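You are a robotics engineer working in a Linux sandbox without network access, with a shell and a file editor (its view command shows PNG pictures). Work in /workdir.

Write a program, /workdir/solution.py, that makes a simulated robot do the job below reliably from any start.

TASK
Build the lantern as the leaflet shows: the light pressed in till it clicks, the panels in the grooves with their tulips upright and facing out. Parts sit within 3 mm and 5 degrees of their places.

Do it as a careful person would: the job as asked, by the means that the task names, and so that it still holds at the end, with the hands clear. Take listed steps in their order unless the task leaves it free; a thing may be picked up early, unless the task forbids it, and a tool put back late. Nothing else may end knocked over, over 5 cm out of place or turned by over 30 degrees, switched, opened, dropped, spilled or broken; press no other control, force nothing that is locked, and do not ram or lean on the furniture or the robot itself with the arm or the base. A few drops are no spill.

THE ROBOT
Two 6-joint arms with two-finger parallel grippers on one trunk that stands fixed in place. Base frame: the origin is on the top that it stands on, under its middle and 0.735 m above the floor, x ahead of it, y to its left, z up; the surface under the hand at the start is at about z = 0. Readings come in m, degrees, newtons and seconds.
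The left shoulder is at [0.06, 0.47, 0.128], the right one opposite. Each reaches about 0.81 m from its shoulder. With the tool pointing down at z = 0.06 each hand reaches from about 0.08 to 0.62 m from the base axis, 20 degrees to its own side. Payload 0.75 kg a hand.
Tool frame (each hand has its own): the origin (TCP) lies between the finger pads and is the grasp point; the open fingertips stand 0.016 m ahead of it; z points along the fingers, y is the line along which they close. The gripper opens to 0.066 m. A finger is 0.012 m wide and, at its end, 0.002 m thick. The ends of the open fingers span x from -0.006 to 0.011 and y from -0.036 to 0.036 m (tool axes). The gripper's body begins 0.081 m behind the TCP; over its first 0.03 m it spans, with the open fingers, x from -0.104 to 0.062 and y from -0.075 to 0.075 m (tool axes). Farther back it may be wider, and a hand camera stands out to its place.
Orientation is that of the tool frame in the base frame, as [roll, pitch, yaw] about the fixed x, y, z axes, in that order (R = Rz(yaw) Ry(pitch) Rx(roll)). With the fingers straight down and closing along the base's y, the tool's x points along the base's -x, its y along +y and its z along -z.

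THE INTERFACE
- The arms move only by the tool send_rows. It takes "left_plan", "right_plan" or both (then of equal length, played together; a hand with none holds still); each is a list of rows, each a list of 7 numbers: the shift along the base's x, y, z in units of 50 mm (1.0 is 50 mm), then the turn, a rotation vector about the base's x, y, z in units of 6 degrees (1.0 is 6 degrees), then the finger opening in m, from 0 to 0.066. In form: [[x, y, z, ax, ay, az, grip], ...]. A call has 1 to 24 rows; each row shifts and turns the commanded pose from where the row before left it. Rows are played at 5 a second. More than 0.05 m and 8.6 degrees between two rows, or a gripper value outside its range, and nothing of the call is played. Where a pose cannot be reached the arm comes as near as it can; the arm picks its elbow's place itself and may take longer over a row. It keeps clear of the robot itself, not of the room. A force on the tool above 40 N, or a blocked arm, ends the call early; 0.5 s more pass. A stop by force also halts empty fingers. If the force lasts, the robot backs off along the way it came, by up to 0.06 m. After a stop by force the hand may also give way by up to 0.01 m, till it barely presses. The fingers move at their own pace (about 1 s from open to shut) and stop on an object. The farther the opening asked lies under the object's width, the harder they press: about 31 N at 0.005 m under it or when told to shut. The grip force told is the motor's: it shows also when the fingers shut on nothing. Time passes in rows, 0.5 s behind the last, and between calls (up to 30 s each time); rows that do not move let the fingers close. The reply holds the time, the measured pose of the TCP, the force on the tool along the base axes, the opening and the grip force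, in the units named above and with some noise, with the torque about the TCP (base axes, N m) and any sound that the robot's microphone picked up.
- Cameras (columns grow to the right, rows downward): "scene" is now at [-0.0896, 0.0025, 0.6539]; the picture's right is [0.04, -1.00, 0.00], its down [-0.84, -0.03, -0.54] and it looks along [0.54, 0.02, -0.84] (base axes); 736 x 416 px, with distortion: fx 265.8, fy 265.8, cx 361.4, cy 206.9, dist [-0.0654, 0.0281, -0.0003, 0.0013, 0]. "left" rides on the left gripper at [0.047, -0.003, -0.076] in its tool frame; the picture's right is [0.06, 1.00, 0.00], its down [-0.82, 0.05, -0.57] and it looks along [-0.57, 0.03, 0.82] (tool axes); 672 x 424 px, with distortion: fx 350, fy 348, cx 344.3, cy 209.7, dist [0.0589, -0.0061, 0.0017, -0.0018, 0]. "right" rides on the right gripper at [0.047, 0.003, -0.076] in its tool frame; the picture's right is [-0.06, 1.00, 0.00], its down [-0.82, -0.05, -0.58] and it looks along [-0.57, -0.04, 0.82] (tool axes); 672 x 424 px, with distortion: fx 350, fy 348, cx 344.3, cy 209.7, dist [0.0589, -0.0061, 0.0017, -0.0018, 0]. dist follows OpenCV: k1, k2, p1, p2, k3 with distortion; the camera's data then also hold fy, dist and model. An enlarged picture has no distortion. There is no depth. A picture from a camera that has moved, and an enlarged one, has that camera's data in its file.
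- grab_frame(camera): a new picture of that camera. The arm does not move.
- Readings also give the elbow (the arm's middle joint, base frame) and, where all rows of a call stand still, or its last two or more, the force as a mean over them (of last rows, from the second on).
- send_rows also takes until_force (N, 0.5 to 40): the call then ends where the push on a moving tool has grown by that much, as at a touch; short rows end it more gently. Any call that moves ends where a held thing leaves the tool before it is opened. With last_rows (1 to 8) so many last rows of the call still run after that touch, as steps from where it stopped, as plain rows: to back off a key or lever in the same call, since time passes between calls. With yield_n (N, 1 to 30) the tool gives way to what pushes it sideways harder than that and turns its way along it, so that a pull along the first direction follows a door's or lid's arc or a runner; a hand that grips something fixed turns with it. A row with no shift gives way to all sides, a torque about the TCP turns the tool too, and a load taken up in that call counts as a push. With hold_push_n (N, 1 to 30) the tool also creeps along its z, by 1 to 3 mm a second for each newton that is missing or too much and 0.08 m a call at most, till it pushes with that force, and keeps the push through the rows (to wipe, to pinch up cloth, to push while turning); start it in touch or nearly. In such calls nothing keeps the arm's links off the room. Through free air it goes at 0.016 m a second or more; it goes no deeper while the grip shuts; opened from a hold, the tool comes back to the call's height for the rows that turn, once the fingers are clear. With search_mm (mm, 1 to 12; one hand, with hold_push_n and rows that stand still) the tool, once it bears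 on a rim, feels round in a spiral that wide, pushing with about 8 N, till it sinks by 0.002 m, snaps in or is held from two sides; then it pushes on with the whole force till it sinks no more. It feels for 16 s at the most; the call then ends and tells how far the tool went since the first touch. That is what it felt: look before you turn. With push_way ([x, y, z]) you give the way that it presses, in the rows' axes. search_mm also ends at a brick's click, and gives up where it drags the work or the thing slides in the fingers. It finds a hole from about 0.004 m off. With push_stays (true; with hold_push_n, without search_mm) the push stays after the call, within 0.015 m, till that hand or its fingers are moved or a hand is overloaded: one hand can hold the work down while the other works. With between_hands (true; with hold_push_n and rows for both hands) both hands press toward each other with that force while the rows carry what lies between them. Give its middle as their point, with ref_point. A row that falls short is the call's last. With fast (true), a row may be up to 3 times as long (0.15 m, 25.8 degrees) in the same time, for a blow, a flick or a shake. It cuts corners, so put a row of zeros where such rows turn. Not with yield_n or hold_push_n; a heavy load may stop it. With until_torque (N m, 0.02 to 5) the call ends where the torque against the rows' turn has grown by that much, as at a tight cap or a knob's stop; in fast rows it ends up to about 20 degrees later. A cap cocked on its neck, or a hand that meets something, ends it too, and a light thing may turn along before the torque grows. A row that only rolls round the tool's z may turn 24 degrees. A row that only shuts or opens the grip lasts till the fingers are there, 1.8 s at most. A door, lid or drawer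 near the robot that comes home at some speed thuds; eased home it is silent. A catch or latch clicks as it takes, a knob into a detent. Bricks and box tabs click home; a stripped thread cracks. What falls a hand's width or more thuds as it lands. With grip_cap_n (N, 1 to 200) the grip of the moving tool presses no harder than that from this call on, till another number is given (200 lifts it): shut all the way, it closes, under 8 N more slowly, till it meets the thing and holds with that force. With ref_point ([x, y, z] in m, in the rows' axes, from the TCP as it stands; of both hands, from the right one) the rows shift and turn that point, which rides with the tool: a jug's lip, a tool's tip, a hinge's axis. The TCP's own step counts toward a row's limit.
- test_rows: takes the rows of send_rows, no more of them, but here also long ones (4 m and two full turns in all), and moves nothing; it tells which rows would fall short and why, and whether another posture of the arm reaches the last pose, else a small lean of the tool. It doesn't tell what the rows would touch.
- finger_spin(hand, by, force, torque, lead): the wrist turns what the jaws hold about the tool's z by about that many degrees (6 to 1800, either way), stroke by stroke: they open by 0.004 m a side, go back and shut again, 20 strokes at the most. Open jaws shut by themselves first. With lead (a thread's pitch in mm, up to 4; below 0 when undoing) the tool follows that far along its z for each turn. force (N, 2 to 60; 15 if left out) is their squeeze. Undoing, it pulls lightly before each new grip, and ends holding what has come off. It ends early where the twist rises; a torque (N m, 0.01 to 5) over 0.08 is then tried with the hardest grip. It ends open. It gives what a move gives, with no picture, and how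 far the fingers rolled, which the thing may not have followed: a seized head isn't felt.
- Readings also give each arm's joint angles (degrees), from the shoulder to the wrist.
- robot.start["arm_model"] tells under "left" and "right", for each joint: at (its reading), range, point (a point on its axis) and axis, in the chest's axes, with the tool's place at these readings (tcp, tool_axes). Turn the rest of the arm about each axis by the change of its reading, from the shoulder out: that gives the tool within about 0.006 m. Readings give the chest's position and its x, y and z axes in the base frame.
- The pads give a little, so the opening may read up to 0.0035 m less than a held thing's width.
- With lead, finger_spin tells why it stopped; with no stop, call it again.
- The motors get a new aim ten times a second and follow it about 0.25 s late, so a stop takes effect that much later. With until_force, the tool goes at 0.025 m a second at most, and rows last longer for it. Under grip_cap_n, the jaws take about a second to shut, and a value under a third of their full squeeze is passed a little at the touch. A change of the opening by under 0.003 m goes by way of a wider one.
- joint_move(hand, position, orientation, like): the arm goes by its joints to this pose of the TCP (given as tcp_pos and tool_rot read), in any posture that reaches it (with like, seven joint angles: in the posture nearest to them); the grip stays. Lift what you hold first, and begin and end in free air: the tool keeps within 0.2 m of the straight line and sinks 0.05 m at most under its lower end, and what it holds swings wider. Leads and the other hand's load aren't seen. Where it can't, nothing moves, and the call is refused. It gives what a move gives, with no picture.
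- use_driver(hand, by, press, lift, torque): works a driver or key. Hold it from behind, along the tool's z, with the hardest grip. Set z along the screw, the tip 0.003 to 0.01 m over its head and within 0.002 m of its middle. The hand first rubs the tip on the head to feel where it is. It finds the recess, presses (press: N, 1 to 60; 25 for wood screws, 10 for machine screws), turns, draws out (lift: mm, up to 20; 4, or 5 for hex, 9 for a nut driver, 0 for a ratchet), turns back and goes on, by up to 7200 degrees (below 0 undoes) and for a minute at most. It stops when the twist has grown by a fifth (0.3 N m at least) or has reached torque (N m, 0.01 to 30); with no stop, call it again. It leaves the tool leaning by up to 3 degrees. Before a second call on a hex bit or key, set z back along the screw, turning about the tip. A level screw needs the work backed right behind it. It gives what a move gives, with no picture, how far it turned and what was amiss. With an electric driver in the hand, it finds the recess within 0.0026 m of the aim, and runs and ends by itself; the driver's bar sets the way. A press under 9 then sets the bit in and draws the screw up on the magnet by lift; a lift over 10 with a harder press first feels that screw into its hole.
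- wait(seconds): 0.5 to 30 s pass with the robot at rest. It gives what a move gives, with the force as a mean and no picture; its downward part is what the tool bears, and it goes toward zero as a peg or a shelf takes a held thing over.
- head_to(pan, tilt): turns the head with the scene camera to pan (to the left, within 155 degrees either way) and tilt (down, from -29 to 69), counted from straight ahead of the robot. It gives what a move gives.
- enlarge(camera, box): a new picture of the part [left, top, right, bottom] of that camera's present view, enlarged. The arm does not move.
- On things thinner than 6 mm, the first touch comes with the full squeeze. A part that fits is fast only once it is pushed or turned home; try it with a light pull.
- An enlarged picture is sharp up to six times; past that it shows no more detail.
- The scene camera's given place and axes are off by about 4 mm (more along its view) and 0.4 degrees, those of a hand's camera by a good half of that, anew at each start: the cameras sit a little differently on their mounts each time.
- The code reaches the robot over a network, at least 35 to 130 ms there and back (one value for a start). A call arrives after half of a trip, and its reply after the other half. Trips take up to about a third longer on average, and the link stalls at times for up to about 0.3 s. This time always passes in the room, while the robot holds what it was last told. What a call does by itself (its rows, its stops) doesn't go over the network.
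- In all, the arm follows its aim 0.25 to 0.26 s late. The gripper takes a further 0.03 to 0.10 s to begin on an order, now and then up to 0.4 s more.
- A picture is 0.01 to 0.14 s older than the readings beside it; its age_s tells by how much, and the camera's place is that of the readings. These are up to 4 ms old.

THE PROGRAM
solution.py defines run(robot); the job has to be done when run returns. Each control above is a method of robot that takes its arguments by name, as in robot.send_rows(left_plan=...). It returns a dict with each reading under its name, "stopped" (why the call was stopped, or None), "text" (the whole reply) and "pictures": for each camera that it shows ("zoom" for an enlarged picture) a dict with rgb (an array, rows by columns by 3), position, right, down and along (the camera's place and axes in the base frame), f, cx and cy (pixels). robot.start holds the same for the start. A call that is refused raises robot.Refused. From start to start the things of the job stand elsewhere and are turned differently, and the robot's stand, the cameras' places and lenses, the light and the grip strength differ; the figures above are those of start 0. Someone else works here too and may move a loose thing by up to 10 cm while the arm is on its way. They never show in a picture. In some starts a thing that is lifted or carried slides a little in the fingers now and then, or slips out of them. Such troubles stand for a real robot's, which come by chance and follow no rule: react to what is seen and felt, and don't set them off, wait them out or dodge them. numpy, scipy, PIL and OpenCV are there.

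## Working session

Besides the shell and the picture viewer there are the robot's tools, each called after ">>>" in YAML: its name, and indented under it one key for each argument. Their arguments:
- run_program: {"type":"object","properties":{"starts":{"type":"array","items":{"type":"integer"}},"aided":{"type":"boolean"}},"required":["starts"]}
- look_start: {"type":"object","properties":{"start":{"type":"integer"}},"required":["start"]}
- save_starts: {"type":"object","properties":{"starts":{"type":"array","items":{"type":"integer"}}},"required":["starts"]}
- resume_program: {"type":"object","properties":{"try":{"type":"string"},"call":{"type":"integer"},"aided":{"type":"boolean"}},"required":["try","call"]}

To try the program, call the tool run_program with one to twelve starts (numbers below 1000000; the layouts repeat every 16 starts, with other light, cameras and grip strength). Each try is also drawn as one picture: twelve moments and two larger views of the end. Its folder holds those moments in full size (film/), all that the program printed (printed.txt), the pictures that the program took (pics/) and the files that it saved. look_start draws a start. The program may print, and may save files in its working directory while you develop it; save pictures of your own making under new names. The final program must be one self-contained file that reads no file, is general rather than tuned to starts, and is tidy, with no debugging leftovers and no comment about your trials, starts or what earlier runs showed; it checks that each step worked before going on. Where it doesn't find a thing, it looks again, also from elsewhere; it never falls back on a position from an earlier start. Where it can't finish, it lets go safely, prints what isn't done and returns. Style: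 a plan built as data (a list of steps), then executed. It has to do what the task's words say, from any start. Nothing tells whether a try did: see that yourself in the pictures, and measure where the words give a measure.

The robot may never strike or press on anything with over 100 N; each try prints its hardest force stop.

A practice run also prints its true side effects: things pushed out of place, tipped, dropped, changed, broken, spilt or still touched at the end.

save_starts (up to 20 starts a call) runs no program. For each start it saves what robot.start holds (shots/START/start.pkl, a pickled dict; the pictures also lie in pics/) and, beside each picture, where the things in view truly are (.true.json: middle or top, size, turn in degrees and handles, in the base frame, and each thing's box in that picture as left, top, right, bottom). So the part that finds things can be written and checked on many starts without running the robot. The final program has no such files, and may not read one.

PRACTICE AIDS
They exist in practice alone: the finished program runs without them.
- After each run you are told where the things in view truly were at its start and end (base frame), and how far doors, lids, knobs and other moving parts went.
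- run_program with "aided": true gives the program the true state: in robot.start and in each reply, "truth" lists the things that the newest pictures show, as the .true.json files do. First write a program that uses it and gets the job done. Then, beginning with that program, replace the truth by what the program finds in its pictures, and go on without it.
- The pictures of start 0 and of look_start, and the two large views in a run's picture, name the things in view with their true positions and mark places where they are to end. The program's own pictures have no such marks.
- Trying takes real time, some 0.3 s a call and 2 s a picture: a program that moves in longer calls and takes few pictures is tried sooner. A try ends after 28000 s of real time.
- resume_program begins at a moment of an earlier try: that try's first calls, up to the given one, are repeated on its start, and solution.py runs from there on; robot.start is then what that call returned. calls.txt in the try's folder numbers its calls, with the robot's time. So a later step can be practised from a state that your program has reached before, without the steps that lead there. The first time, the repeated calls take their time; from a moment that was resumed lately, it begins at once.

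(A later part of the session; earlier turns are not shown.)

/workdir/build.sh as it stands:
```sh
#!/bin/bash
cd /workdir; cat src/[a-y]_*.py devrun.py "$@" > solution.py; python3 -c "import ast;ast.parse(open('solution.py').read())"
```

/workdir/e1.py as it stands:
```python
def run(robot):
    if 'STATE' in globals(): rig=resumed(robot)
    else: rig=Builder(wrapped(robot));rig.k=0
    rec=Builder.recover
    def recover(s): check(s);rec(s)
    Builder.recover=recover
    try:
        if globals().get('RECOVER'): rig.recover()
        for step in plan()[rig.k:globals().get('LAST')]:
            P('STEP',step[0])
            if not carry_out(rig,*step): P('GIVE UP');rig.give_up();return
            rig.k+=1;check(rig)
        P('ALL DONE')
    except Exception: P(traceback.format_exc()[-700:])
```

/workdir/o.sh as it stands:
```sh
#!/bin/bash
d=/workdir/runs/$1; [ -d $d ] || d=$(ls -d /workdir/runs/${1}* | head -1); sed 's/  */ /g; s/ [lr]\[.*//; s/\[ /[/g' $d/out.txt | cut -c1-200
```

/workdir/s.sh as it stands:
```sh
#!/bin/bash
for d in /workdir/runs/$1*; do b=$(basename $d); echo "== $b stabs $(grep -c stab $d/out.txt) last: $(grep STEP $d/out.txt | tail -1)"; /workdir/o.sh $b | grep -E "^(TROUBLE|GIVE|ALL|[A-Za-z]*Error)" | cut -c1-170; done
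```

>>> run_program:
  starts: [177,145,165,175]
  aided: true

```text
start 177: the program ran to its end; ended at 232 s after 142 calls; force stops 0; side effects: none; picture: runs/038_start177/film.png
truly, at the start (base frame, m): lantern plinth middle [0.216, -0.025, 0.014], turned -90.0 degrees; grooved post middle [0.161, 0.351, 0.089], turned 0.0 degrees; tulip panel middle [0.164, -0.245, 0.073], turned -90.0 degrees; grooved post middle [0.161, 0.287, 0.089], turned 0.0 degrees; tulip panel middle [0.234, -0.245, 0.073], turned -90.0 degrees; grooved post middle [0.161, 0.223, 0.089], turned -180.0 degrees; tulip panel middle [0.304, -0.245, 0.073], turned -90.0 degrees; grooved post middle [0.161, 0.159, 0.089], turned -90.0 degrees; tulip panel middle [0.374, -0.245, 0.073], turned -90.0 degrees; top frame middle [0.311, 0.255, 0.026], turned -90.0 degrees; lantern lid middle [0.338, -0.457, 0.025], turned 66.0 degrees; puck light middle [0.149, -0.358, 0.023], turned 121.0 degrees; post board middle [0.266, 0.255, 0.013], turned -90.0 degrees; lantern leaflet middle [0.526, 0.065, 0.133], turned -91.0 degrees; panel board middle [0.266, -0.305, 0.013], turned -90.0 degrees
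truly, at the end (base frame, m): lantern plinth middle [0.216, -0.025, 0.014], turned -90.0 degrees; grooved post middle [0.161, 0.351, 0.089], turned 0.0 degrees; tulip panel middle [0.164, -0.245, 0.073], turned -90.0 degrees; grooved post middle [0.161, 0.287, 0.089], turned 0.0 degrees; tulip panel middle [0.234, -0.245, 0.073], turned -90.0 degrees; grooved post middle [0.161, 0.223, 0.089], turned -180.0 degrees; tulip panel middle [0.304, -0.245, 0.073], turned -90.0 degrees; grooved post middle [0.161, 0.159, 0.089], turned -90.0 degrees; tulip panel middle [0.374, -0.245, 0.073], turned -90.0 degrees; top frame middle [0.311, 0.255, 0.026], turned -90.0 degrees; lantern lid middle [0.338, -0.457, 0.025], turned 66.0 degrees; puck light middle [0.216, -0.025, 0.034], turned 165.0 degrees; panel board middle [0.266, -0.305, 0.013], turned -90.0 degrees; post board middle [0.266, 0.255, 0.013], turned -90.0 degrees; lantern leaflet middle [0.526, 0.065, 0.133], turned -91.0 degrees

start 145: the program ran to its end; ended at 216 s after 142 calls; force stops 0; side effects: none; picture: runs/038_start145/film.png
truly, at the start (base frame, m): lantern plinth middle [0.216, -0.025, 0.014], turned -90.0 degrees; grooved post middle [0.161, 0.351, 0.089], turned 0.0 degrees; tulip panel middle [0.164, -0.245, 0.073], turned -90.0 degrees; grooved post middle [0.161, 0.287, 0.089], turned 0.0 degrees; tulip panel middle [0.234, -0.245, 0.073], turned -90.0 degrees; grooved post middle [0.161, 0.223, 0.089], turned -180.0 degrees; tulip panel middle [0.304, -0.245, 0.073], turned -90.0 degrees; grooved post middle [0.161, 0.159, 0.089], turned -90.0 degrees; tulip panel middle [0.374, -0.245, 0.073], turned -90.0 degrees; top frame middle [0.311, 0.255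, 0.026], turned -90.0 degrees; lantern lid middle [0.338, -0.457, 0.025], turned 66.0 degrees; puck light middle [0.149, -0.358, 0.023], turned 121.0 degrees; lantern leaflet middle [0.526, 0.065, 0.133], turned -91.0 degrees; post board middle [0.266, 0.255, 0.013], turned -90.0 degrees; panel board middle [0.266, -0.305, 0.013], turned -90.0 degrees
truly, at the end (base frame, m): lantern plinth middle [0.216, -0.025, 0.014], turned -90.0 degrees; grooved post middle [0.161, 0.351, 0.089], turned 0.0 degrees; tulip panel middle [0.164, -0.245, 0.073], turned -90.0 degrees; grooved post middle [0.161, 0.287, 0.089], turned 0.0 degrees; tulip panel middle [0.234, -0.245, 0.073], turned -90.0 degrees; grooved post middle [0.161, 0.223, 0.089], turned -180.0 degrees; tulip panel middle [0.304, -0.245, 0.073], turned -90.0 degrees; grooved post middle [0.161, 0.159, 0.089], turned -90.0 degrees; tulip panel middle [0.374, -0.245, 0.073], turned -90.0 degrees; top frame middle [0.311, 0.255, 0.026], turned -90.0 degrees; lantern lid middle [0.338, -0.457, 0.025], turned 66.0 degrees; puck light middle [0.216, -0.025, 0.034], turned 166.0 degrees; panel board middle [0.266, -0.305, 0.013], turned -90.0 degrees; post board middle [0.266, 0.255, 0.013], turned -90.0 degrees; lantern leaflet middle [0.526, 0.065, 0.133], turned -91.0 degrees

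start 165: the program ran to its end; ended at 218 s after 146 calls; force stops 0; side effects: none; picture: runs/038_start165/film.png
truly, at the start (base frame, m): lantern plinth middle [0.316, -0.075, 0.014], turned -90.0 degrees; grooved post middle [0.261, 0.301, 0.089], turned 0.0 degrees; tulip panel middle [0.259, -0.308, 0.073], turned -89.0 degrees; grooved post middle [0.261, 0.237, 0.089], turned 0.0 degrees; tulip panel middle [0.329, -0.306, 0.073], turned -89.0 degrees; grooved post middle [0.261, 0.173, 0.089], turned -180.0 degrees; tulip panel middle [0.399, -0.305, 0.073], turned -89.0 degrees; grooved post middle [0.261, 0.109, 0.089], turned -90.0 degrees; tulip panel middle [0.469, -0.304, 0.073], turned -89.0 degrees; top frame middle [0.411, 0.205, 0.026], turned -90.0 degrees; lantern lid middle [0.398, -0.539, 0.023], turned -121.0 degrees; puck light middle [0.201, -0.281, 0.02], turned 109.0 degrees; post board middle [0.366, 0.205, 0.013], turned -90.0 degrees; panel board middle [0.362, -0.366, 0.013], turned -89.0 degrees; lantern leaflet middle [0.63, -0.075, 0.133], turned -89.0 degrees
truly, at the end (base frame, m): lantern plinth middle [0.316, -0.075, 0.014], turned -90.0 degrees; grooved post middle [0.261, 0.301, 0.089], turned 0.0 degrees; tulip panel middle [0.259, -0.308, 0.073], turned -89.0 degrees; grooved post middle [0.261, 0.237, 0.089], turned 0.0 degrees; tulip panel middle [0.329, -0.306, 0.073], turned -89.0 degrees; grooved post middle [0.261, 0.173, 0.089], turned -180.0 degrees; tulip panel middle [0.399, -0.305, 0.073], turned -89.0 degrees; grooved post middle [0.261, 0.109, 0.089], turned -90.0 degrees; tulip panel middle [0.469, -0.304, 0.073], turned -89.0 degrees; top frame middle [0.411, 0.205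, 0.026], turned -90.0 degrees; lantern lid middle [0.398, -0.539, 0.023], turned -121.0 degrees; puck light middle [0.316, -0.075, 0.035], turned 105.0 degrees; panel board middle [0.362, -0.366, 0.013], turned -89.0 degrees; post board middle [0.366, 0.205, 0.013], turned -90.0 degrees; lantern leaflet middle [0.63, -0.075, 0.133], turned -89.0 degrees

start 175: the program ran to its end; ended at 265 s after 155 calls; force stops 0; side effects: none; picture: runs/038_start175/film.png
truly, at the start (base frame, m): lantern plinth middle [0.316, 0.025, 0.014], turned -90.0 degrees; grooved post middle [0.261, 0.401, 0.089], turned 0.0 degrees; tulip panel middle [0.267, -0.199, 0.073], turned -95.0 degrees; grooved post middle [0.261, 0.337, 0.089], turned 0.0 degrees; tulip panel middle [0.337, -0.205, 0.073], turned -95.0 degrees; grooved post middle [0.261, 0.273, 0.089], turned -180.0 degrees; tulip panel middle [0.406, -0.211, 0.073], turned -95.0 degrees; grooved post middle [0.261, 0.209, 0.089], turned -90.0 degrees; tulip panel middle [0.476, -0.217, 0.073], turned -95.0 degrees; top frame middle [0.411, 0.305, 0.026], turned -90.0 degrees; lantern lid middle [0.312, -0.369, 0.027], turned 8.0 degrees; puck light middle [0.194, -0.308, 0.019], turned 52.0 degrees; post board middle [0.366, 0.305, 0.013], turned -90.0 degrees; panel board middle [0.363, -0.268, 0.013], turned -95.0 degrees; lantern leaflet middle [0.632, -0.025, 0.133], turned -90.0 degrees
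truly, at the end (base frame, m): lantern plinth middle [0.316, 0.025, 0.014], turned -90.0 degrees; grooved post middle [0.261, 0.401, 0.089], turned 0.0 degrees; tulip panel middle [0.267, -0.199, 0.073], turned -95.0 degrees; grooved post middle [0.261, 0.337, 0.089], turned 0.0 degrees; tulip panel middle [0.337, -0.205, 0.073], turned -95.0 degrees; grooved post middle [0.261, 0.273, 0.089], turned -180.0 degrees; tulip panel middle [0.406, -0.211, 0.073], turned -95.0 degrees; grooved post middle [0.261, 0.209, 0.089], turned -90.0 degrees; tulip panel middle [0.476, -0.217, 0.073], turned -95.0 degrees; top frame middle [0.411, 0.305, 0.026], turned -90.0 degrees; lantern lid middle [0.312, -0.369, 0.027], turned 8.0 degrees; puck light middle [0.316, 0.025, 0.034], turned -179.0 degrees; panel board middle [0.363, -0.268, 0.013], turned -95.0 degrees; post board middle [0.366, 0.305, 0.013], turned -90.0 degrees; lantern leaflet middle [0.632, -0.025, 0.133], turned -90.0 degrees
```

```bash
cd /workdir; for d in runs/038*; do echo == $d; grep down $d/out.txt | sed 's/\]$//' | awk '{printf "%s/%s:%s ",$2,$3,$NF}'; echo; sed -n '/STEP lay/,$p' $d/out.txt | grep  "draw\|take\|TROUBLE\|ALL DONE\|obs.*light" | head -6| cut -c1-150 ; tail -1 $d/out.txt; done
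```

```text
== runs/038_start145
0/-2.0:0.7 0/-1.0:4.1 0/0.0:9.8 1/0.0:0.5 1/1.0:12.2 2/1.0:3.7 2/2.0:13.3 3/2.0:8.7 4/2.0:8.5 5/2.0:7.5 5/3.0:17.8 6/3.0:12.9 7/3.0:16. 8/3.0:15. 9/3.0:11.6 10/3.0:11.6 
draw 1.31 [ 33. -27. 153.  16.  62.  54.] [ 6.06 -3.5   0.  ]
  obs 56 light 0.79 [-0.1  0.3  0.3  0.4 -0.1  0. ] r[ 1.1  0.3  0.6 -0.  -0.   0. ] 1.7s
  obs 82 light 0.90 [ 1.8  1.  -3.4 -0.4 -0.2 -0. ] 0.3s
  obs 86 light 0.89 [-1.7  2.2  3.3  0.4  0.1  0. ] r[-0.1 -0.2  0.8  0.1  0.2  0.1] 1.3s
take light right 1.83 [ 28. -22. 152.   1.  50.  -3.] [71. 29. 83.  1. 68. -6.]
  obs 91 light 0.90 [ 0.2 -0.4 -0.1 -0.5  0.   0. ] r[0.4 0.3 0.3 0.1 0.  0.1] 1.0s
ALL DONE
== runs/038_start165
0/-2.0:1.8 0/-1.0:9.3 0/0.0:11.1 1/0.0:-0.2 1/1.0:7.8 1/2.0:12.9 2/2.0:4.3 2/3.0:10.9 3/3.0:-1.4 3/4.0:4. 3/5.0:8.9 3/6.0:12.8 4/6.0:3.6 4/7.0:12.2 5/7.0:7.9 5/8.0:13.5 6/8.0:5.4 6/9.0:17.2 7/9.0:11. 8/9.0:14.1 9/9.0:12.5 10/9.0:9.4 
draw 0.53 [ 63. -14. 143. -21.  47.  47.] [-7.  0.  0.]
  obs 57 light 0.90 [-0.3  0.2  0.9 -0.2 -0.1 -0. ] r[-0.1  1.   0.8  0.1  0.   0.1] 1.2s
  obs 89 light 0.91 [ 7.5  2.3 -9.3 -0.1 14.5 -0. ] 0.4s
  obs 94 light 0.90 [-0.7  0.9  1.9  0.3  0.2 -0. ] r[ 0.  -0.1  0.   0.1  0.   0.1] 1.3s
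take light right 1.54 [ 67. -11. 145.  -2.  47.   9.] [58. 30. 82. -3. 70. -1.]
  obs 99 light 0.90 [ 0.1 -0.3 -0.1 -0.4 -0.1  0. ] r[-0.   0.1 -0.6 -0.1 -0.  -0. ] 0.8s
ALL DONE
== runs/038_start175
0/-2.0:5.4 0/-1.0:9.8 1/-1.0:-0.6 1/0.0:2.9 1/1.0:-0.8 1/2.0:1.8 1/3.0:3.7 1/4.0:4.5 1/5.0:8.2 1/6.0:13.8 2/6.0:7.6 2/7.0:11.9 3/7.0:10.8 4/7.0:12.6 5/7.0:7.7 5/8.0:15.4 6/8.0:15.8 7/8.0:11.7 8/8.0:13.5 9/8.0:14. 10/8.0:14.8 
draw 1.06 [ 63.  -7. 137. -15.  61.   2.] [-6.76  1.81  0.  ]
  obs 59 light 0.82 [ 0.1 -0.2 -0.4  0.2 -0.6  0. ] r[ 0.7 -0.1  0.9  0.   0.1  0.1] 0.7s
  obs 92 light 0.90 [ 1.1 -1.8 -6.8  1.3 12.1  0. ] 0.3s
  obs 97 light 0.77 [-0.5  0.6  1.1  0.3  0.5  0. ] l[-0.5 -0.8  0.1  0.  -0.   0.1] 0.9s
take light right 3.63 [ 76. -10. 145.  -8.  54. 151.] [63. 37. 69.  1. 61. -3.]
  obs 106 light 0.88 [ 0.2 -0.4 -0.3 -0.5  0.2  0. ] r[ 0.9 -0.9 -0.   0.3  0.1 -0. ] 0.7s
ALL DONE
== runs/038_start177
0/-2.0:5.5 0/-1.0:9.1 0/0.0:13.7 1/0.0:7.6 1/1.0:13.3 2/1.0:12.4 3/1.0:10.9 4/1.0:11.1 5/1.0:11.3 6/1.0:10.7 7/1.0:14.3 8/1.0:11.7 9/1.0:15.1 10/1.0:17.9 
draw 2.08 [ 23. -14. 148.  22.  70.  30.] [ 6.06 -3.5   0.  ]
  obs 57 light 0.87 [-0.   0.2  0.2  0.2 -0.1 -0. ] r[-0.1  0.4  1.1  0.   0.2 -0.1] 1.2s
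  obs 81 light 0.92 [-3.4  3.4 -3.3  0.1  0.  -0. ] 0.3s
  obs 85 light 0.88 [-1.5  2.   3.1  0.3  0.2  0. ] r[ 0.   0.   0.1 -0.1  0.  -0.2] 1.2s
take light right 1.91 [ 29. -22. 152.   1.  50.  -4.] [71. 29. 83.  1. 68. -6.]
  obs 90 light 0.90 [ 0.2 -0.4  0.1 -0.7 -0.1  0. ] r[ 0.  -0.4  0.3  0.1  0.1  0.2] 1.1s
ALL DONE
```

```bash
cd /workdir; python3 final.py; ./build.sh e1.py; cp -r src old/src_039
```

```text
lines 2265 unused ['_', '__len__', '__lt__', 'run']
undefined {'trouble', 'refusal'}
```

>>> run_program:
  starts: [176,178,180,183,185,186,187,193]

```text
start 176: the program ran to its end; ended at 794 s after 548 calls; force stops 0; side effects: none; picture: runs/039_start176/film.png
truly, at the start (base frame, m): lantern plinth middle [0.316, -0.075, 0.014], turned -90.0 degrees; grooved post middle [0.261, 0.301, 0.089], turned 0.0 degrees; tulip panel middle [0.264, -0.295, 0.073], turned -90.0 degrees; grooved post middle [0.261, 0.237, 0.089], turned 0.0 degrees; tulip panel middle [0.334, -0.295, 0.073], turned -90.0 degrees; grooved post middle [0.261, 0.173, 0.089], turned 180.0 degrees; tulip panel middle [0.404, -0.295, 0.073], turned -90.0 degrees; grooved post middle [0.261, 0.109, 0.089], turned -90.0 degrees; tulip panel middle [0.474, -0.295, 0.073], turned -90.0 degrees; top frame middle [0.411, 0.205, 0.026], turned -90.0 degrees; lantern lid middle [0.515, -0.477, 0.027], turned -18.0 degrees; puck light middle [0.235, -0.401, 0.023], turned 140.0 degrees; post board middle [0.366, 0.205, 0.013], turned -90.0 degrees; panel board middle [0.366, -0.355, 0.013], turned -90.0 degrees; lantern leaflet middle [0.629, -0.024, 0.133], turned -89.0 degrees
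truly, at the end (base frame, m): lantern plinth middle [0.316, -0.075, 0.014], turned -90.0 degrees; grooved post middle [0.371, -0.13, 0.092], turned 90.0 degrees; tulip panel middle [0.315, -0.021, 0.092], turned 180.0 degrees; grooved post middle [0.261, -0.13, 0.092], turned 1.0 degrees; tulip panel middle [0.261, -0.075, 0.092], turned -90.0 degrees; grooved post middle [0.261, -0.02, 0.092], turned -90.0 degrees; grooved post middle [0.371, -0.02, 0.092], turned -180.0 degrees; tulip panel middle [0.316, -0.13, 0.092], turned 0.0 degrees; top frame middle [0.316, -0.075, 0.163], turned -90.0 degrees; lantern lid middle [0.316, -0.075, 0.178], turned 0.0 degrees; panel board middle [0.366, -0.355, 0.013], turned -90.0 degrees; post board middle [0.366, 0.205, 0.013], turned -90.0 degrees

start 178: the program ran to its end; ended at 863 s after 579 calls; force stops 0; side effects: none; picture: runs/039_start178/film.png
truly, at the start (base frame, m): lantern plinth middle [0.316, -0.075, 0.014], turned -90.0 degrees; grooved post middle [0.261, 0.301, 0.089], turned 0.0 degrees; tulip panel middle [0.264, -0.295, 0.073], turned -90.0 degrees; grooved post middle [0.261, 0.237, 0.089], turned 0.0 degrees; tulip panel middle [0.334, -0.295, 0.073], turned -90.0 degrees; grooved post middle [0.261, 0.173, 0.089], turned -180.0 degrees; tulip panel middle [0.404, -0.295, 0.073], turned -90.0 degrees; grooved post middle [0.261, 0.109, 0.089], turned -90.0 degrees; tulip panel middle [0.474, -0.295, 0.073], turned -90.0 degrees; top frame middle [0.411, 0.205, 0.026], turned -90.0 degrees; lantern lid middle [0.3, -0.497, 0.026], turned 12.0 degrees; puck light middle [0.445, -0.531, 0.014], turned -11.0 degrees; post board middle [0.366, 0.205, 0.013], turned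 -90.0 degrees; panel board middle [0.366, -0.355, 0.013], turned -90.0 degrees; lantern leaflet middle [0.632, -0.072, 0.133], turned -91.0 degrees
truly, at the end (base frame, m): lantern plinth middle [0.316, -0.074, 0.014], turned -90.0 degrees; grooved post middle [0.371, -0.13, 0.092], turned 90.0 degrees; tulip panel middle [0.262, -0.075, 0.092], turned -90.0 degrees; grooved post middle [0.261, -0.13, 0.092], turned 0.0 degrees; tulip panel middle [0.317, -0.02, 0.092], turned 180.0 degrees; grooved post middle [0.372, -0.019, 0.092], turned 180.0 degrees; grooved post middle [0.262, -0.02, 0.092], turned -90.0 degrees; tulip panel middle [0.316, -0.13, 0.092], turned 0.0 degrees; top frame middle [0.316, -0.075, 0.163], turned -90.0 degrees; lantern lid middle [0.316, -0.074, 0.178], turned 90.0 degrees; panel board middle [0.366, -0.355, 0.013], turned -90.0 degrees; post board middle [0.366, 0.206, 0.013], turned -90.0 degrees
put the lid on: the lid is no longer where it was

start 180: the program ran to its end; ended at 872 s after 634 calls; force stops 0; side effects: none; picture: runs/039_start180/film.png
truly, at the start (base frame, m): lantern plinth middle [0.316, -0.075, 0.014], turned -90.0 degrees; grooved post middle [0.261, 0.301, 0.089], turned 0.0 degrees; tulip panel middle [0.264, -0.295, 0.073], turned -90.0 degrees; grooved post middle [0.261, 0.237, 0.089], turned 0.0 degrees; tulip panel middle [0.334, -0.295, 0.073], turned -90.0 degrees; grooved post middle [0.261, 0.173, 0.089], turned 180.0 degrees; tulip panel middle [0.404, -0.295, 0.073], turned -90.0 degrees; grooved post middle [0.261, 0.109, 0.089], turned -90.0 degrees; tulip panel middle [0.474, -0.295, 0.073], turned -90.0 degrees; top frame middle [0.411, 0.205,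 0.026], turned -90.0 degrees; lantern lid middle [0.522, -0.439, 0.026], turned 49.0 degrees; puck light middle [0.206, -0.458, 0.02], turned 25.0 degrees; post board middle [0.366, 0.205, 0.013], turned -90.0 degrees; panel board middle [0.366, -0.355, 0.013], turned -90.0 degrees; lantern leaflet middle [0.63, -0.07, 0.133], turned -91.0 degrees
truly, at the end (base frame, m): lantern plinth middle [0.316, -0.075, 0.014], turned -90.0 degrees; grooved post middle [0.371, -0.13, 0.092], turned 90.0 degrees; tulip panel middle [0.315, -0.02, 0.092], turned 180.0 degrees; grooved post middle [0.261, -0.13, 0.092], turned 0.0 degrees; tulip panel middle [0.261, -0.075, 0.092], turned -90.0 degrees; grooved post middle [0.371, -0.02, 0.092], turned -180.0 degrees; grooved post middle [0.261, -0.02, 0.092], turned -90.0 degrees; tulip panel middle [0.316, -0.131, 0.092], turned 0.0 degrees; top frame middle [0.316, -0.075, 0.163], turned -90.0 degrees; lantern lid middle [0.317, -0.075, 0.178], turned 90.0 degrees; panel board middle [0.366, -0.355, 0.013], turned -90.0 degrees; post board middle [0.366, 0.205, 0.013], turned -90.0 degrees
set the frame on the pegs: the left arm was stopped: stopped in row 9 (left hand): the held thing left the tool; the commanded pose is now the measured one

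start 183: the program ran to its end; ended at 846 s after 576 calls; force stops 0; side effects: none; picture: runs/039_start183/film.png
truly, at the start (base frame, m): lantern plinth middle [0.316, -0.075, 0.014], turned -90.0 degrees; grooved post middle [0.261, 0.301, 0.089], turned 0.0 degrees; tulip panel middle [0.264, -0.295, 0.073], turned -90.0 degrees; grooved post middle [0.261, 0.237, 0.089], turned 0.0 degrees; tulip panel middle [0.334, -0.295, 0.073], turned -90.0 degrees; grooved post middle [0.261, 0.173, 0.089], turned -180.0 degrees; tulip panel middle [0.404, -0.295, 0.073], turned -90.0 degrees; grooved post middle [0.261, 0.109, 0.089], turned -90.0 degrees; tulip panel middle [0.474, -0.295, 0.073], turned -90.0 degrees; top frame middle [0.411, 0.205, 0.026], turned -90.0 degrees; lantern lid middle [0.458, -0.547, 0.022], turned 134.0 degrees; puck light middle [0.16, -0.359, 0.014], turned -163.0 degrees; post board middle [0.366, 0.205, 0.013], turned -90.0 degrees; panel board middle [0.366, -0.355, 0.013], turned -90.0 degrees; lantern leaflet middle [0.634, -0.075, 0.133], turned -90.0 degrees
truly, at the end (base frame, m): lantern plinth middle [0.316, -0.075, 0.014], turned -90.0 degrees; grooved post middle [0.371, -0.129, 0.092], turned 90.0 degrees; tulip panel middle [0.316, -0.019, 0.092], turned -180.0 degrees; grooved post middle [0.261, -0.13, 0.092], turned 1.0 degrees; tulip panel middle [0.261, -0.074, 0.092], turned -90.0 degrees; grooved post middle [0.371, -0.019, 0.092], turned -180.0 degrees; grooved post middle [0.261, -0.02, 0.092], turned -90.0 degrees; tulip panel middle [0.317, -0.129, 0.092], turned 0.0 degrees; top frame middle [0.316, -0.075, 0.163], turned -90.0 degrees; lantern lid middle [0.317, -0.074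, 0.178], turned 180.0 degrees; panel board middle [0.366, -0.355, 0.013], turned -90.0 degrees; post board middle [0.366, 0.205, 0.013], turned -90.0 degrees

start 185: the program ran to its end; ended at 810 s after 560 calls; force stops 0; side effects: none; picture: runs/039_start185/film.png
truly, at the start (base frame, m): lantern plinth middle [0.316, -0.075, 0.014], turned -90.0 degrees; grooved post middle [0.261, 0.301, 0.089], turned 0.0 degrees; tulip panel middle [0.261, -0.321, 0.073], turned -89.0 degrees; grooved post middle [0.261, 0.237, 0.089], turned 0.0 degrees; tulip panel middle [0.331, -0.32, 0.073], turned -89.0 degrees; grooved post middle [0.261, 0.173, 0.089], turned -180.0 degrees; tulip panel middle [0.401, -0.32, 0.073], turned -89.0 degrees; grooved post middle [0.261, 0.109, 0.089], turned -90.0 degrees; tulip panel middle [0.471, -0.319, 0.073], turned -89.0 degrees; top frame middle [0.411, 0.205, 0.026], turned -90.0 degrees; lantern lid middle [0.482, -0.45, 0.027], turned 168.0 degrees; puck light middle [0.236, -0.479, 0.023], turned -99.0 degrees; post board middle [0.366, 0.205, 0.013], turned -90.0 degrees; panel board middle [0.364, -0.38, 0.013], turned -89.0 degrees; lantern leaflet middle [0.634, -0.075, 0.133], turned -90.0 degrees
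truly, at the end (base frame, m): lantern plinth middle [0.316, -0.075, 0.014], turned -90.0 degrees; grooved post middle [0.371, -0.13, 0.092], turned 90.0 degrees; tulip panel middle [0.261, -0.075, 0.092], turned -90.0 degrees; grooved post middle [0.261, -0.13, 0.092], turned 0.0 degrees; tulip panel middle [0.316, -0.02, 0.092], turned -180.0 degrees; grooved post middle [0.371, -0.02, 0.092], turned 180.0 degrees; grooved post middle [0.261, -0.02, 0.092], turned -91.0 degrees; tulip panel middle [0.315, -0.13, 0.092], turned 0.0 degrees; top frame middle [0.316, -0.074, 0.163], turned -90.0 degrees; lantern lid middle [0.316, -0.074, 0.178], turned -180.0 degrees; panel board middle [0.364, -0.38, 0.013], turned -89.0 degrees; post board middle [0.366, 0.205, 0.013], turned -90.0 degrees

start 186: the program ran to its end; ended at 786 s after 565 calls; force stops 0; side effects: none; picture: runs/039_start186/film.png
truly, at the start (base frame, m): lantern plinth middle [0.316, -0.075, 0.014], turned -90.0 degrees; grooved post middle [0.261, 0.301, 0.089], turned 0.0 degrees; tulip panel middle [0.264, -0.295, 0.073], turned -90.0 degrees; grooved post middle [0.261, 0.237, 0.089], turned 0.0 degrees; tulip panel middle [0.334, -0.295, 0.073], turned -90.0 degrees; grooved post middle [0.261, 0.173, 0.089], turned -180.0 degrees; tulip panel middle [0.404, -0.295, 0.073], turned -90.0 degrees; grooved post middle [0.261, 0.109, 0.089], turned -90.0 degrees; tulip panel middle [0.474, -0.295, 0.073], turned -90.0 degrees; top frame middle [0.411, 0.205, 0.026], turned -90.0 degrees; lantern lid middle [0.454, -0.482, 0.027], turned 95.0 degrees; puck light middle [0.309, -0.42, 0.023], turned -77.0 degrees; post board middle [0.366, 0.205, 0.013],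 turned -90.0 degrees; panel board middle [0.366, -0.355, 0.013], turned -90.0 degrees; lantern leaflet middle [0.625, -0.055, 0.133], turned -90.0 degrees
truly, at the end (base frame, m): lantern plinth middle [0.316, -0.075, 0.014], turned -90.0 degrees; grooved post middle [0.371, -0.13, 0.092], turned 90.0 degrees; tulip panel middle [0.261, -0.075, 0.092], turned -90.0 degrees; grooved post middle [0.261, -0.13, 0.092], turned 0.0 degrees; tulip panel middle [0.316, -0.02, 0.092], turned -180.0 degrees; grooved post middle [0.371, -0.02, 0.092], turned -180.0 degrees; grooved post middle [0.261, -0.02, 0.092], turned -90.0 degrees; tulip panel middle [0.316, -0.13, 0.092], turned 0.0 degrees; top frame middle [0.316, -0.075, 0.163], turned -90.0 degrees; lantern lid middle [0.315, -0.076, 0.178], turned 180.0 degrees; panel board middle [0.366, -0.355, 0.013], turned -90.0 degrees; post board middle [0.366, 0.205, 0.013], turned -90.0 degrees

start 187: the program ran to its end; ended at 867 s after 595 calls; force stops 0; side effects: none; picture: runs/039_start187/film.png
truly, at the start (base frame, m): lantern plinth middle [0.316, -0.075, 0.014], turned -90.0 degrees; grooved post middle [0.261, 0.301, 0.089], turned 0.0 degrees; tulip panel middle [0.264, -0.295, 0.073], turned -90.0 degrees; grooved post middle [0.261, 0.237, 0.089], turned 0.0 degrees; tulip panel middle [0.334, -0.295, 0.073], turned -90.0 degrees; grooved post middle [0.261, 0.173, 0.089], turned -180.0 degrees; tulip panel middle [0.404, -0.295, 0.073], turned -90.0 degrees; grooved post middle [0.261, 0.109, 0.089], turned -90.0 degrees; tulip panel middle [0.474, -0.295, 0.073], turned -90.0 degrees; top frame middle [0.411, 0.205, 0.026], turned -90.0 degrees; lantern lid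 middle [0.427, -0.516, 0.024], turned -114.0 degrees; puck light middle [0.164, -0.238, 0.014], turned -85.0 degrees; post board middle [0.366, 0.205, 0.013], turned -90.0 degrees; panel board middle [0.366, -0.355, 0.013], turned -90.0 degrees; lantern leaflet middle [0.629, -0.069, 0.133], turned -90.0 degrees
truly, at the end (base frame, m): lantern plinth middle [0.316, -0.075, 0.014], turned -90.0 degrees; grooved post middle [0.371, -0.13, 0.092], turned 90.0 degrees; tulip panel middle [0.316, -0.019, 0.092], turned -180.0 degrees; grooved post middle [0.261, -0.13, 0.092], turned 0.0 degrees; tulip panel middle [0.26, -0.075, 0.092], turned -90.0 degrees; grooved post middle [0.371, -0.02, 0.092], turned -180.0 degrees; grooved post middle [0.261, -0.02, 0.092], turned -90.0 degrees; tulip panel middle [0.315, -0.13, 0.092], turned 0.0 degrees; top frame middle [0.316, -0.074, 0.163], turned -90.0 degrees; lantern lid middle [0.316, -0.074, 0.178], turned 0.0 degrees; panel board middle [0.366, -0.355, 0.013], turned -90.0 degrees; post board middle [0.366, 0.205, 0.013], turned -90.0 degrees

start 193: the program ran to its end; ended at 915 s after 600 calls; force stops 0; side effects: none; picture: runs/039_start193/film.png
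truly, at the start (base frame, m): lantern plinth middle [0.216, -0.025, 0.014], turned -90.0 degrees; grooved post middle [0.161, 0.351, 0.089], turned 0.0 degrees; tulip panel middle [0.164, -0.245, 0.073], turned -90.0 degrees; grooved post middle [0.161, 0.287, 0.089], turned 0.0 degrees; tulip panel middle [0.234, -0.245, 0.073], turned -90.0 degrees; grooved post middle [0.161, 0.223, 0.089], turned 180.0 degrees; tulip panel middle [0.304, -0.245, 0.073], turned -90.0 degrees; grooved post middle [0.161, 0.159, 0.089], turned -90.0 degrees; tulip panel middle [0.374, -0.245, 0.073], turned -90.0 degrees; top frame middle [0.311, 0.255, 0.026], turned -90.0 degrees; lantern lid middle [0.338, -0.457, 0.025], turned 66.0 degrees; puck light middle [0.149, -0.358, 0.023], turned 121.0 degrees; post board middle [0.266, 0.255, 0.013], turned -90.0 degrees; lantern leaflet middle [0.526, 0.065, 0.133], turned -91.0 degrees; panel board middle [0.266, -0.305, 0.013], turned -90.0 degrees
truly, at the end (base frame, m): lantern plinth middle [0.216, -0.025, 0.014], turned -90.0 degrees; grooved post middle [0.271, -0.08, 0.092], turned 90.0 degrees; tulip panel middle [0.161, -0.025, 0.092], turned -90.0 degrees; grooved post middle [0.161, -0.08, 0.092], turned 0.0 degrees; tulip panel middle [0.215, -0.08, 0.092], turned 0.0 degrees; grooved post middle [0.271, 0.03, 0.092], turned -180.0 degrees; tulip panel middle [0.272, -0.025, 0.092], turned 90.0 degrees; grooved post middle [0.161, 0.03, 0.092], turned -90.0 degrees; tulip panel middle [0.216, 0.03, 0.092], turned 180.0 degrees; top frame middle [0.216, -0.025, 0.163], turned 0.0 degrees; lantern lid middle [0.216, -0.026, 0.178], turned 180.0 degrees; panel board middle [0.266, -0.305, 0.013], turned -90.0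 degrees; post board middle [0.266, 0.255, 0.013], turned -90.0 degrees
```

```bash
cd /workdir; ./s.sh 039 | cut -c1-220
```

```text
== 039_start176 stabs 12 last: STEP check the lantern
ALL DONE
== 039_start178 stabs 12 last: STEP check the lantern
TROUBLE 517 put the lid on the lid is no longer where it was
ALL DONE
== 039_start180 stabs 14 last: STEP check the lantern
TROUBLE 531 set the frame on the pegs the left arm was stopped: stopped in row 9 (left hand): the held thing left the tool; the commanded pose is now the measured one
ALL DONE
== 039_start183 stabs 13 last: STEP check the lantern
ALL DONE
== 039_start185 stabs 12 last: STEP check the lantern
ALL DONE
== 039_start186 stabs 14 last: STEP check the lantern
ALL DONE
== 039_start187 stabs 14 last: STEP check the lantern
ALL DONE
== 039_start193 stabs 11 last: STEP check the lantern
ALL DONE
```

```bash
cd /workdir && python3 final.py && wc -l solution.py && awk 'length>120' solution.py | head && grep -n "\bP(" solution.py | head; grep -n -i -E "trial|earlier run|start [0-9]|layout|debug|open\(" solution.py | head -20
```

```text
lines 2265 unused ['_', '__len__', '__lt__', 'run']
undefined {'refusal', 'trouble'}
2265 solution.py
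```

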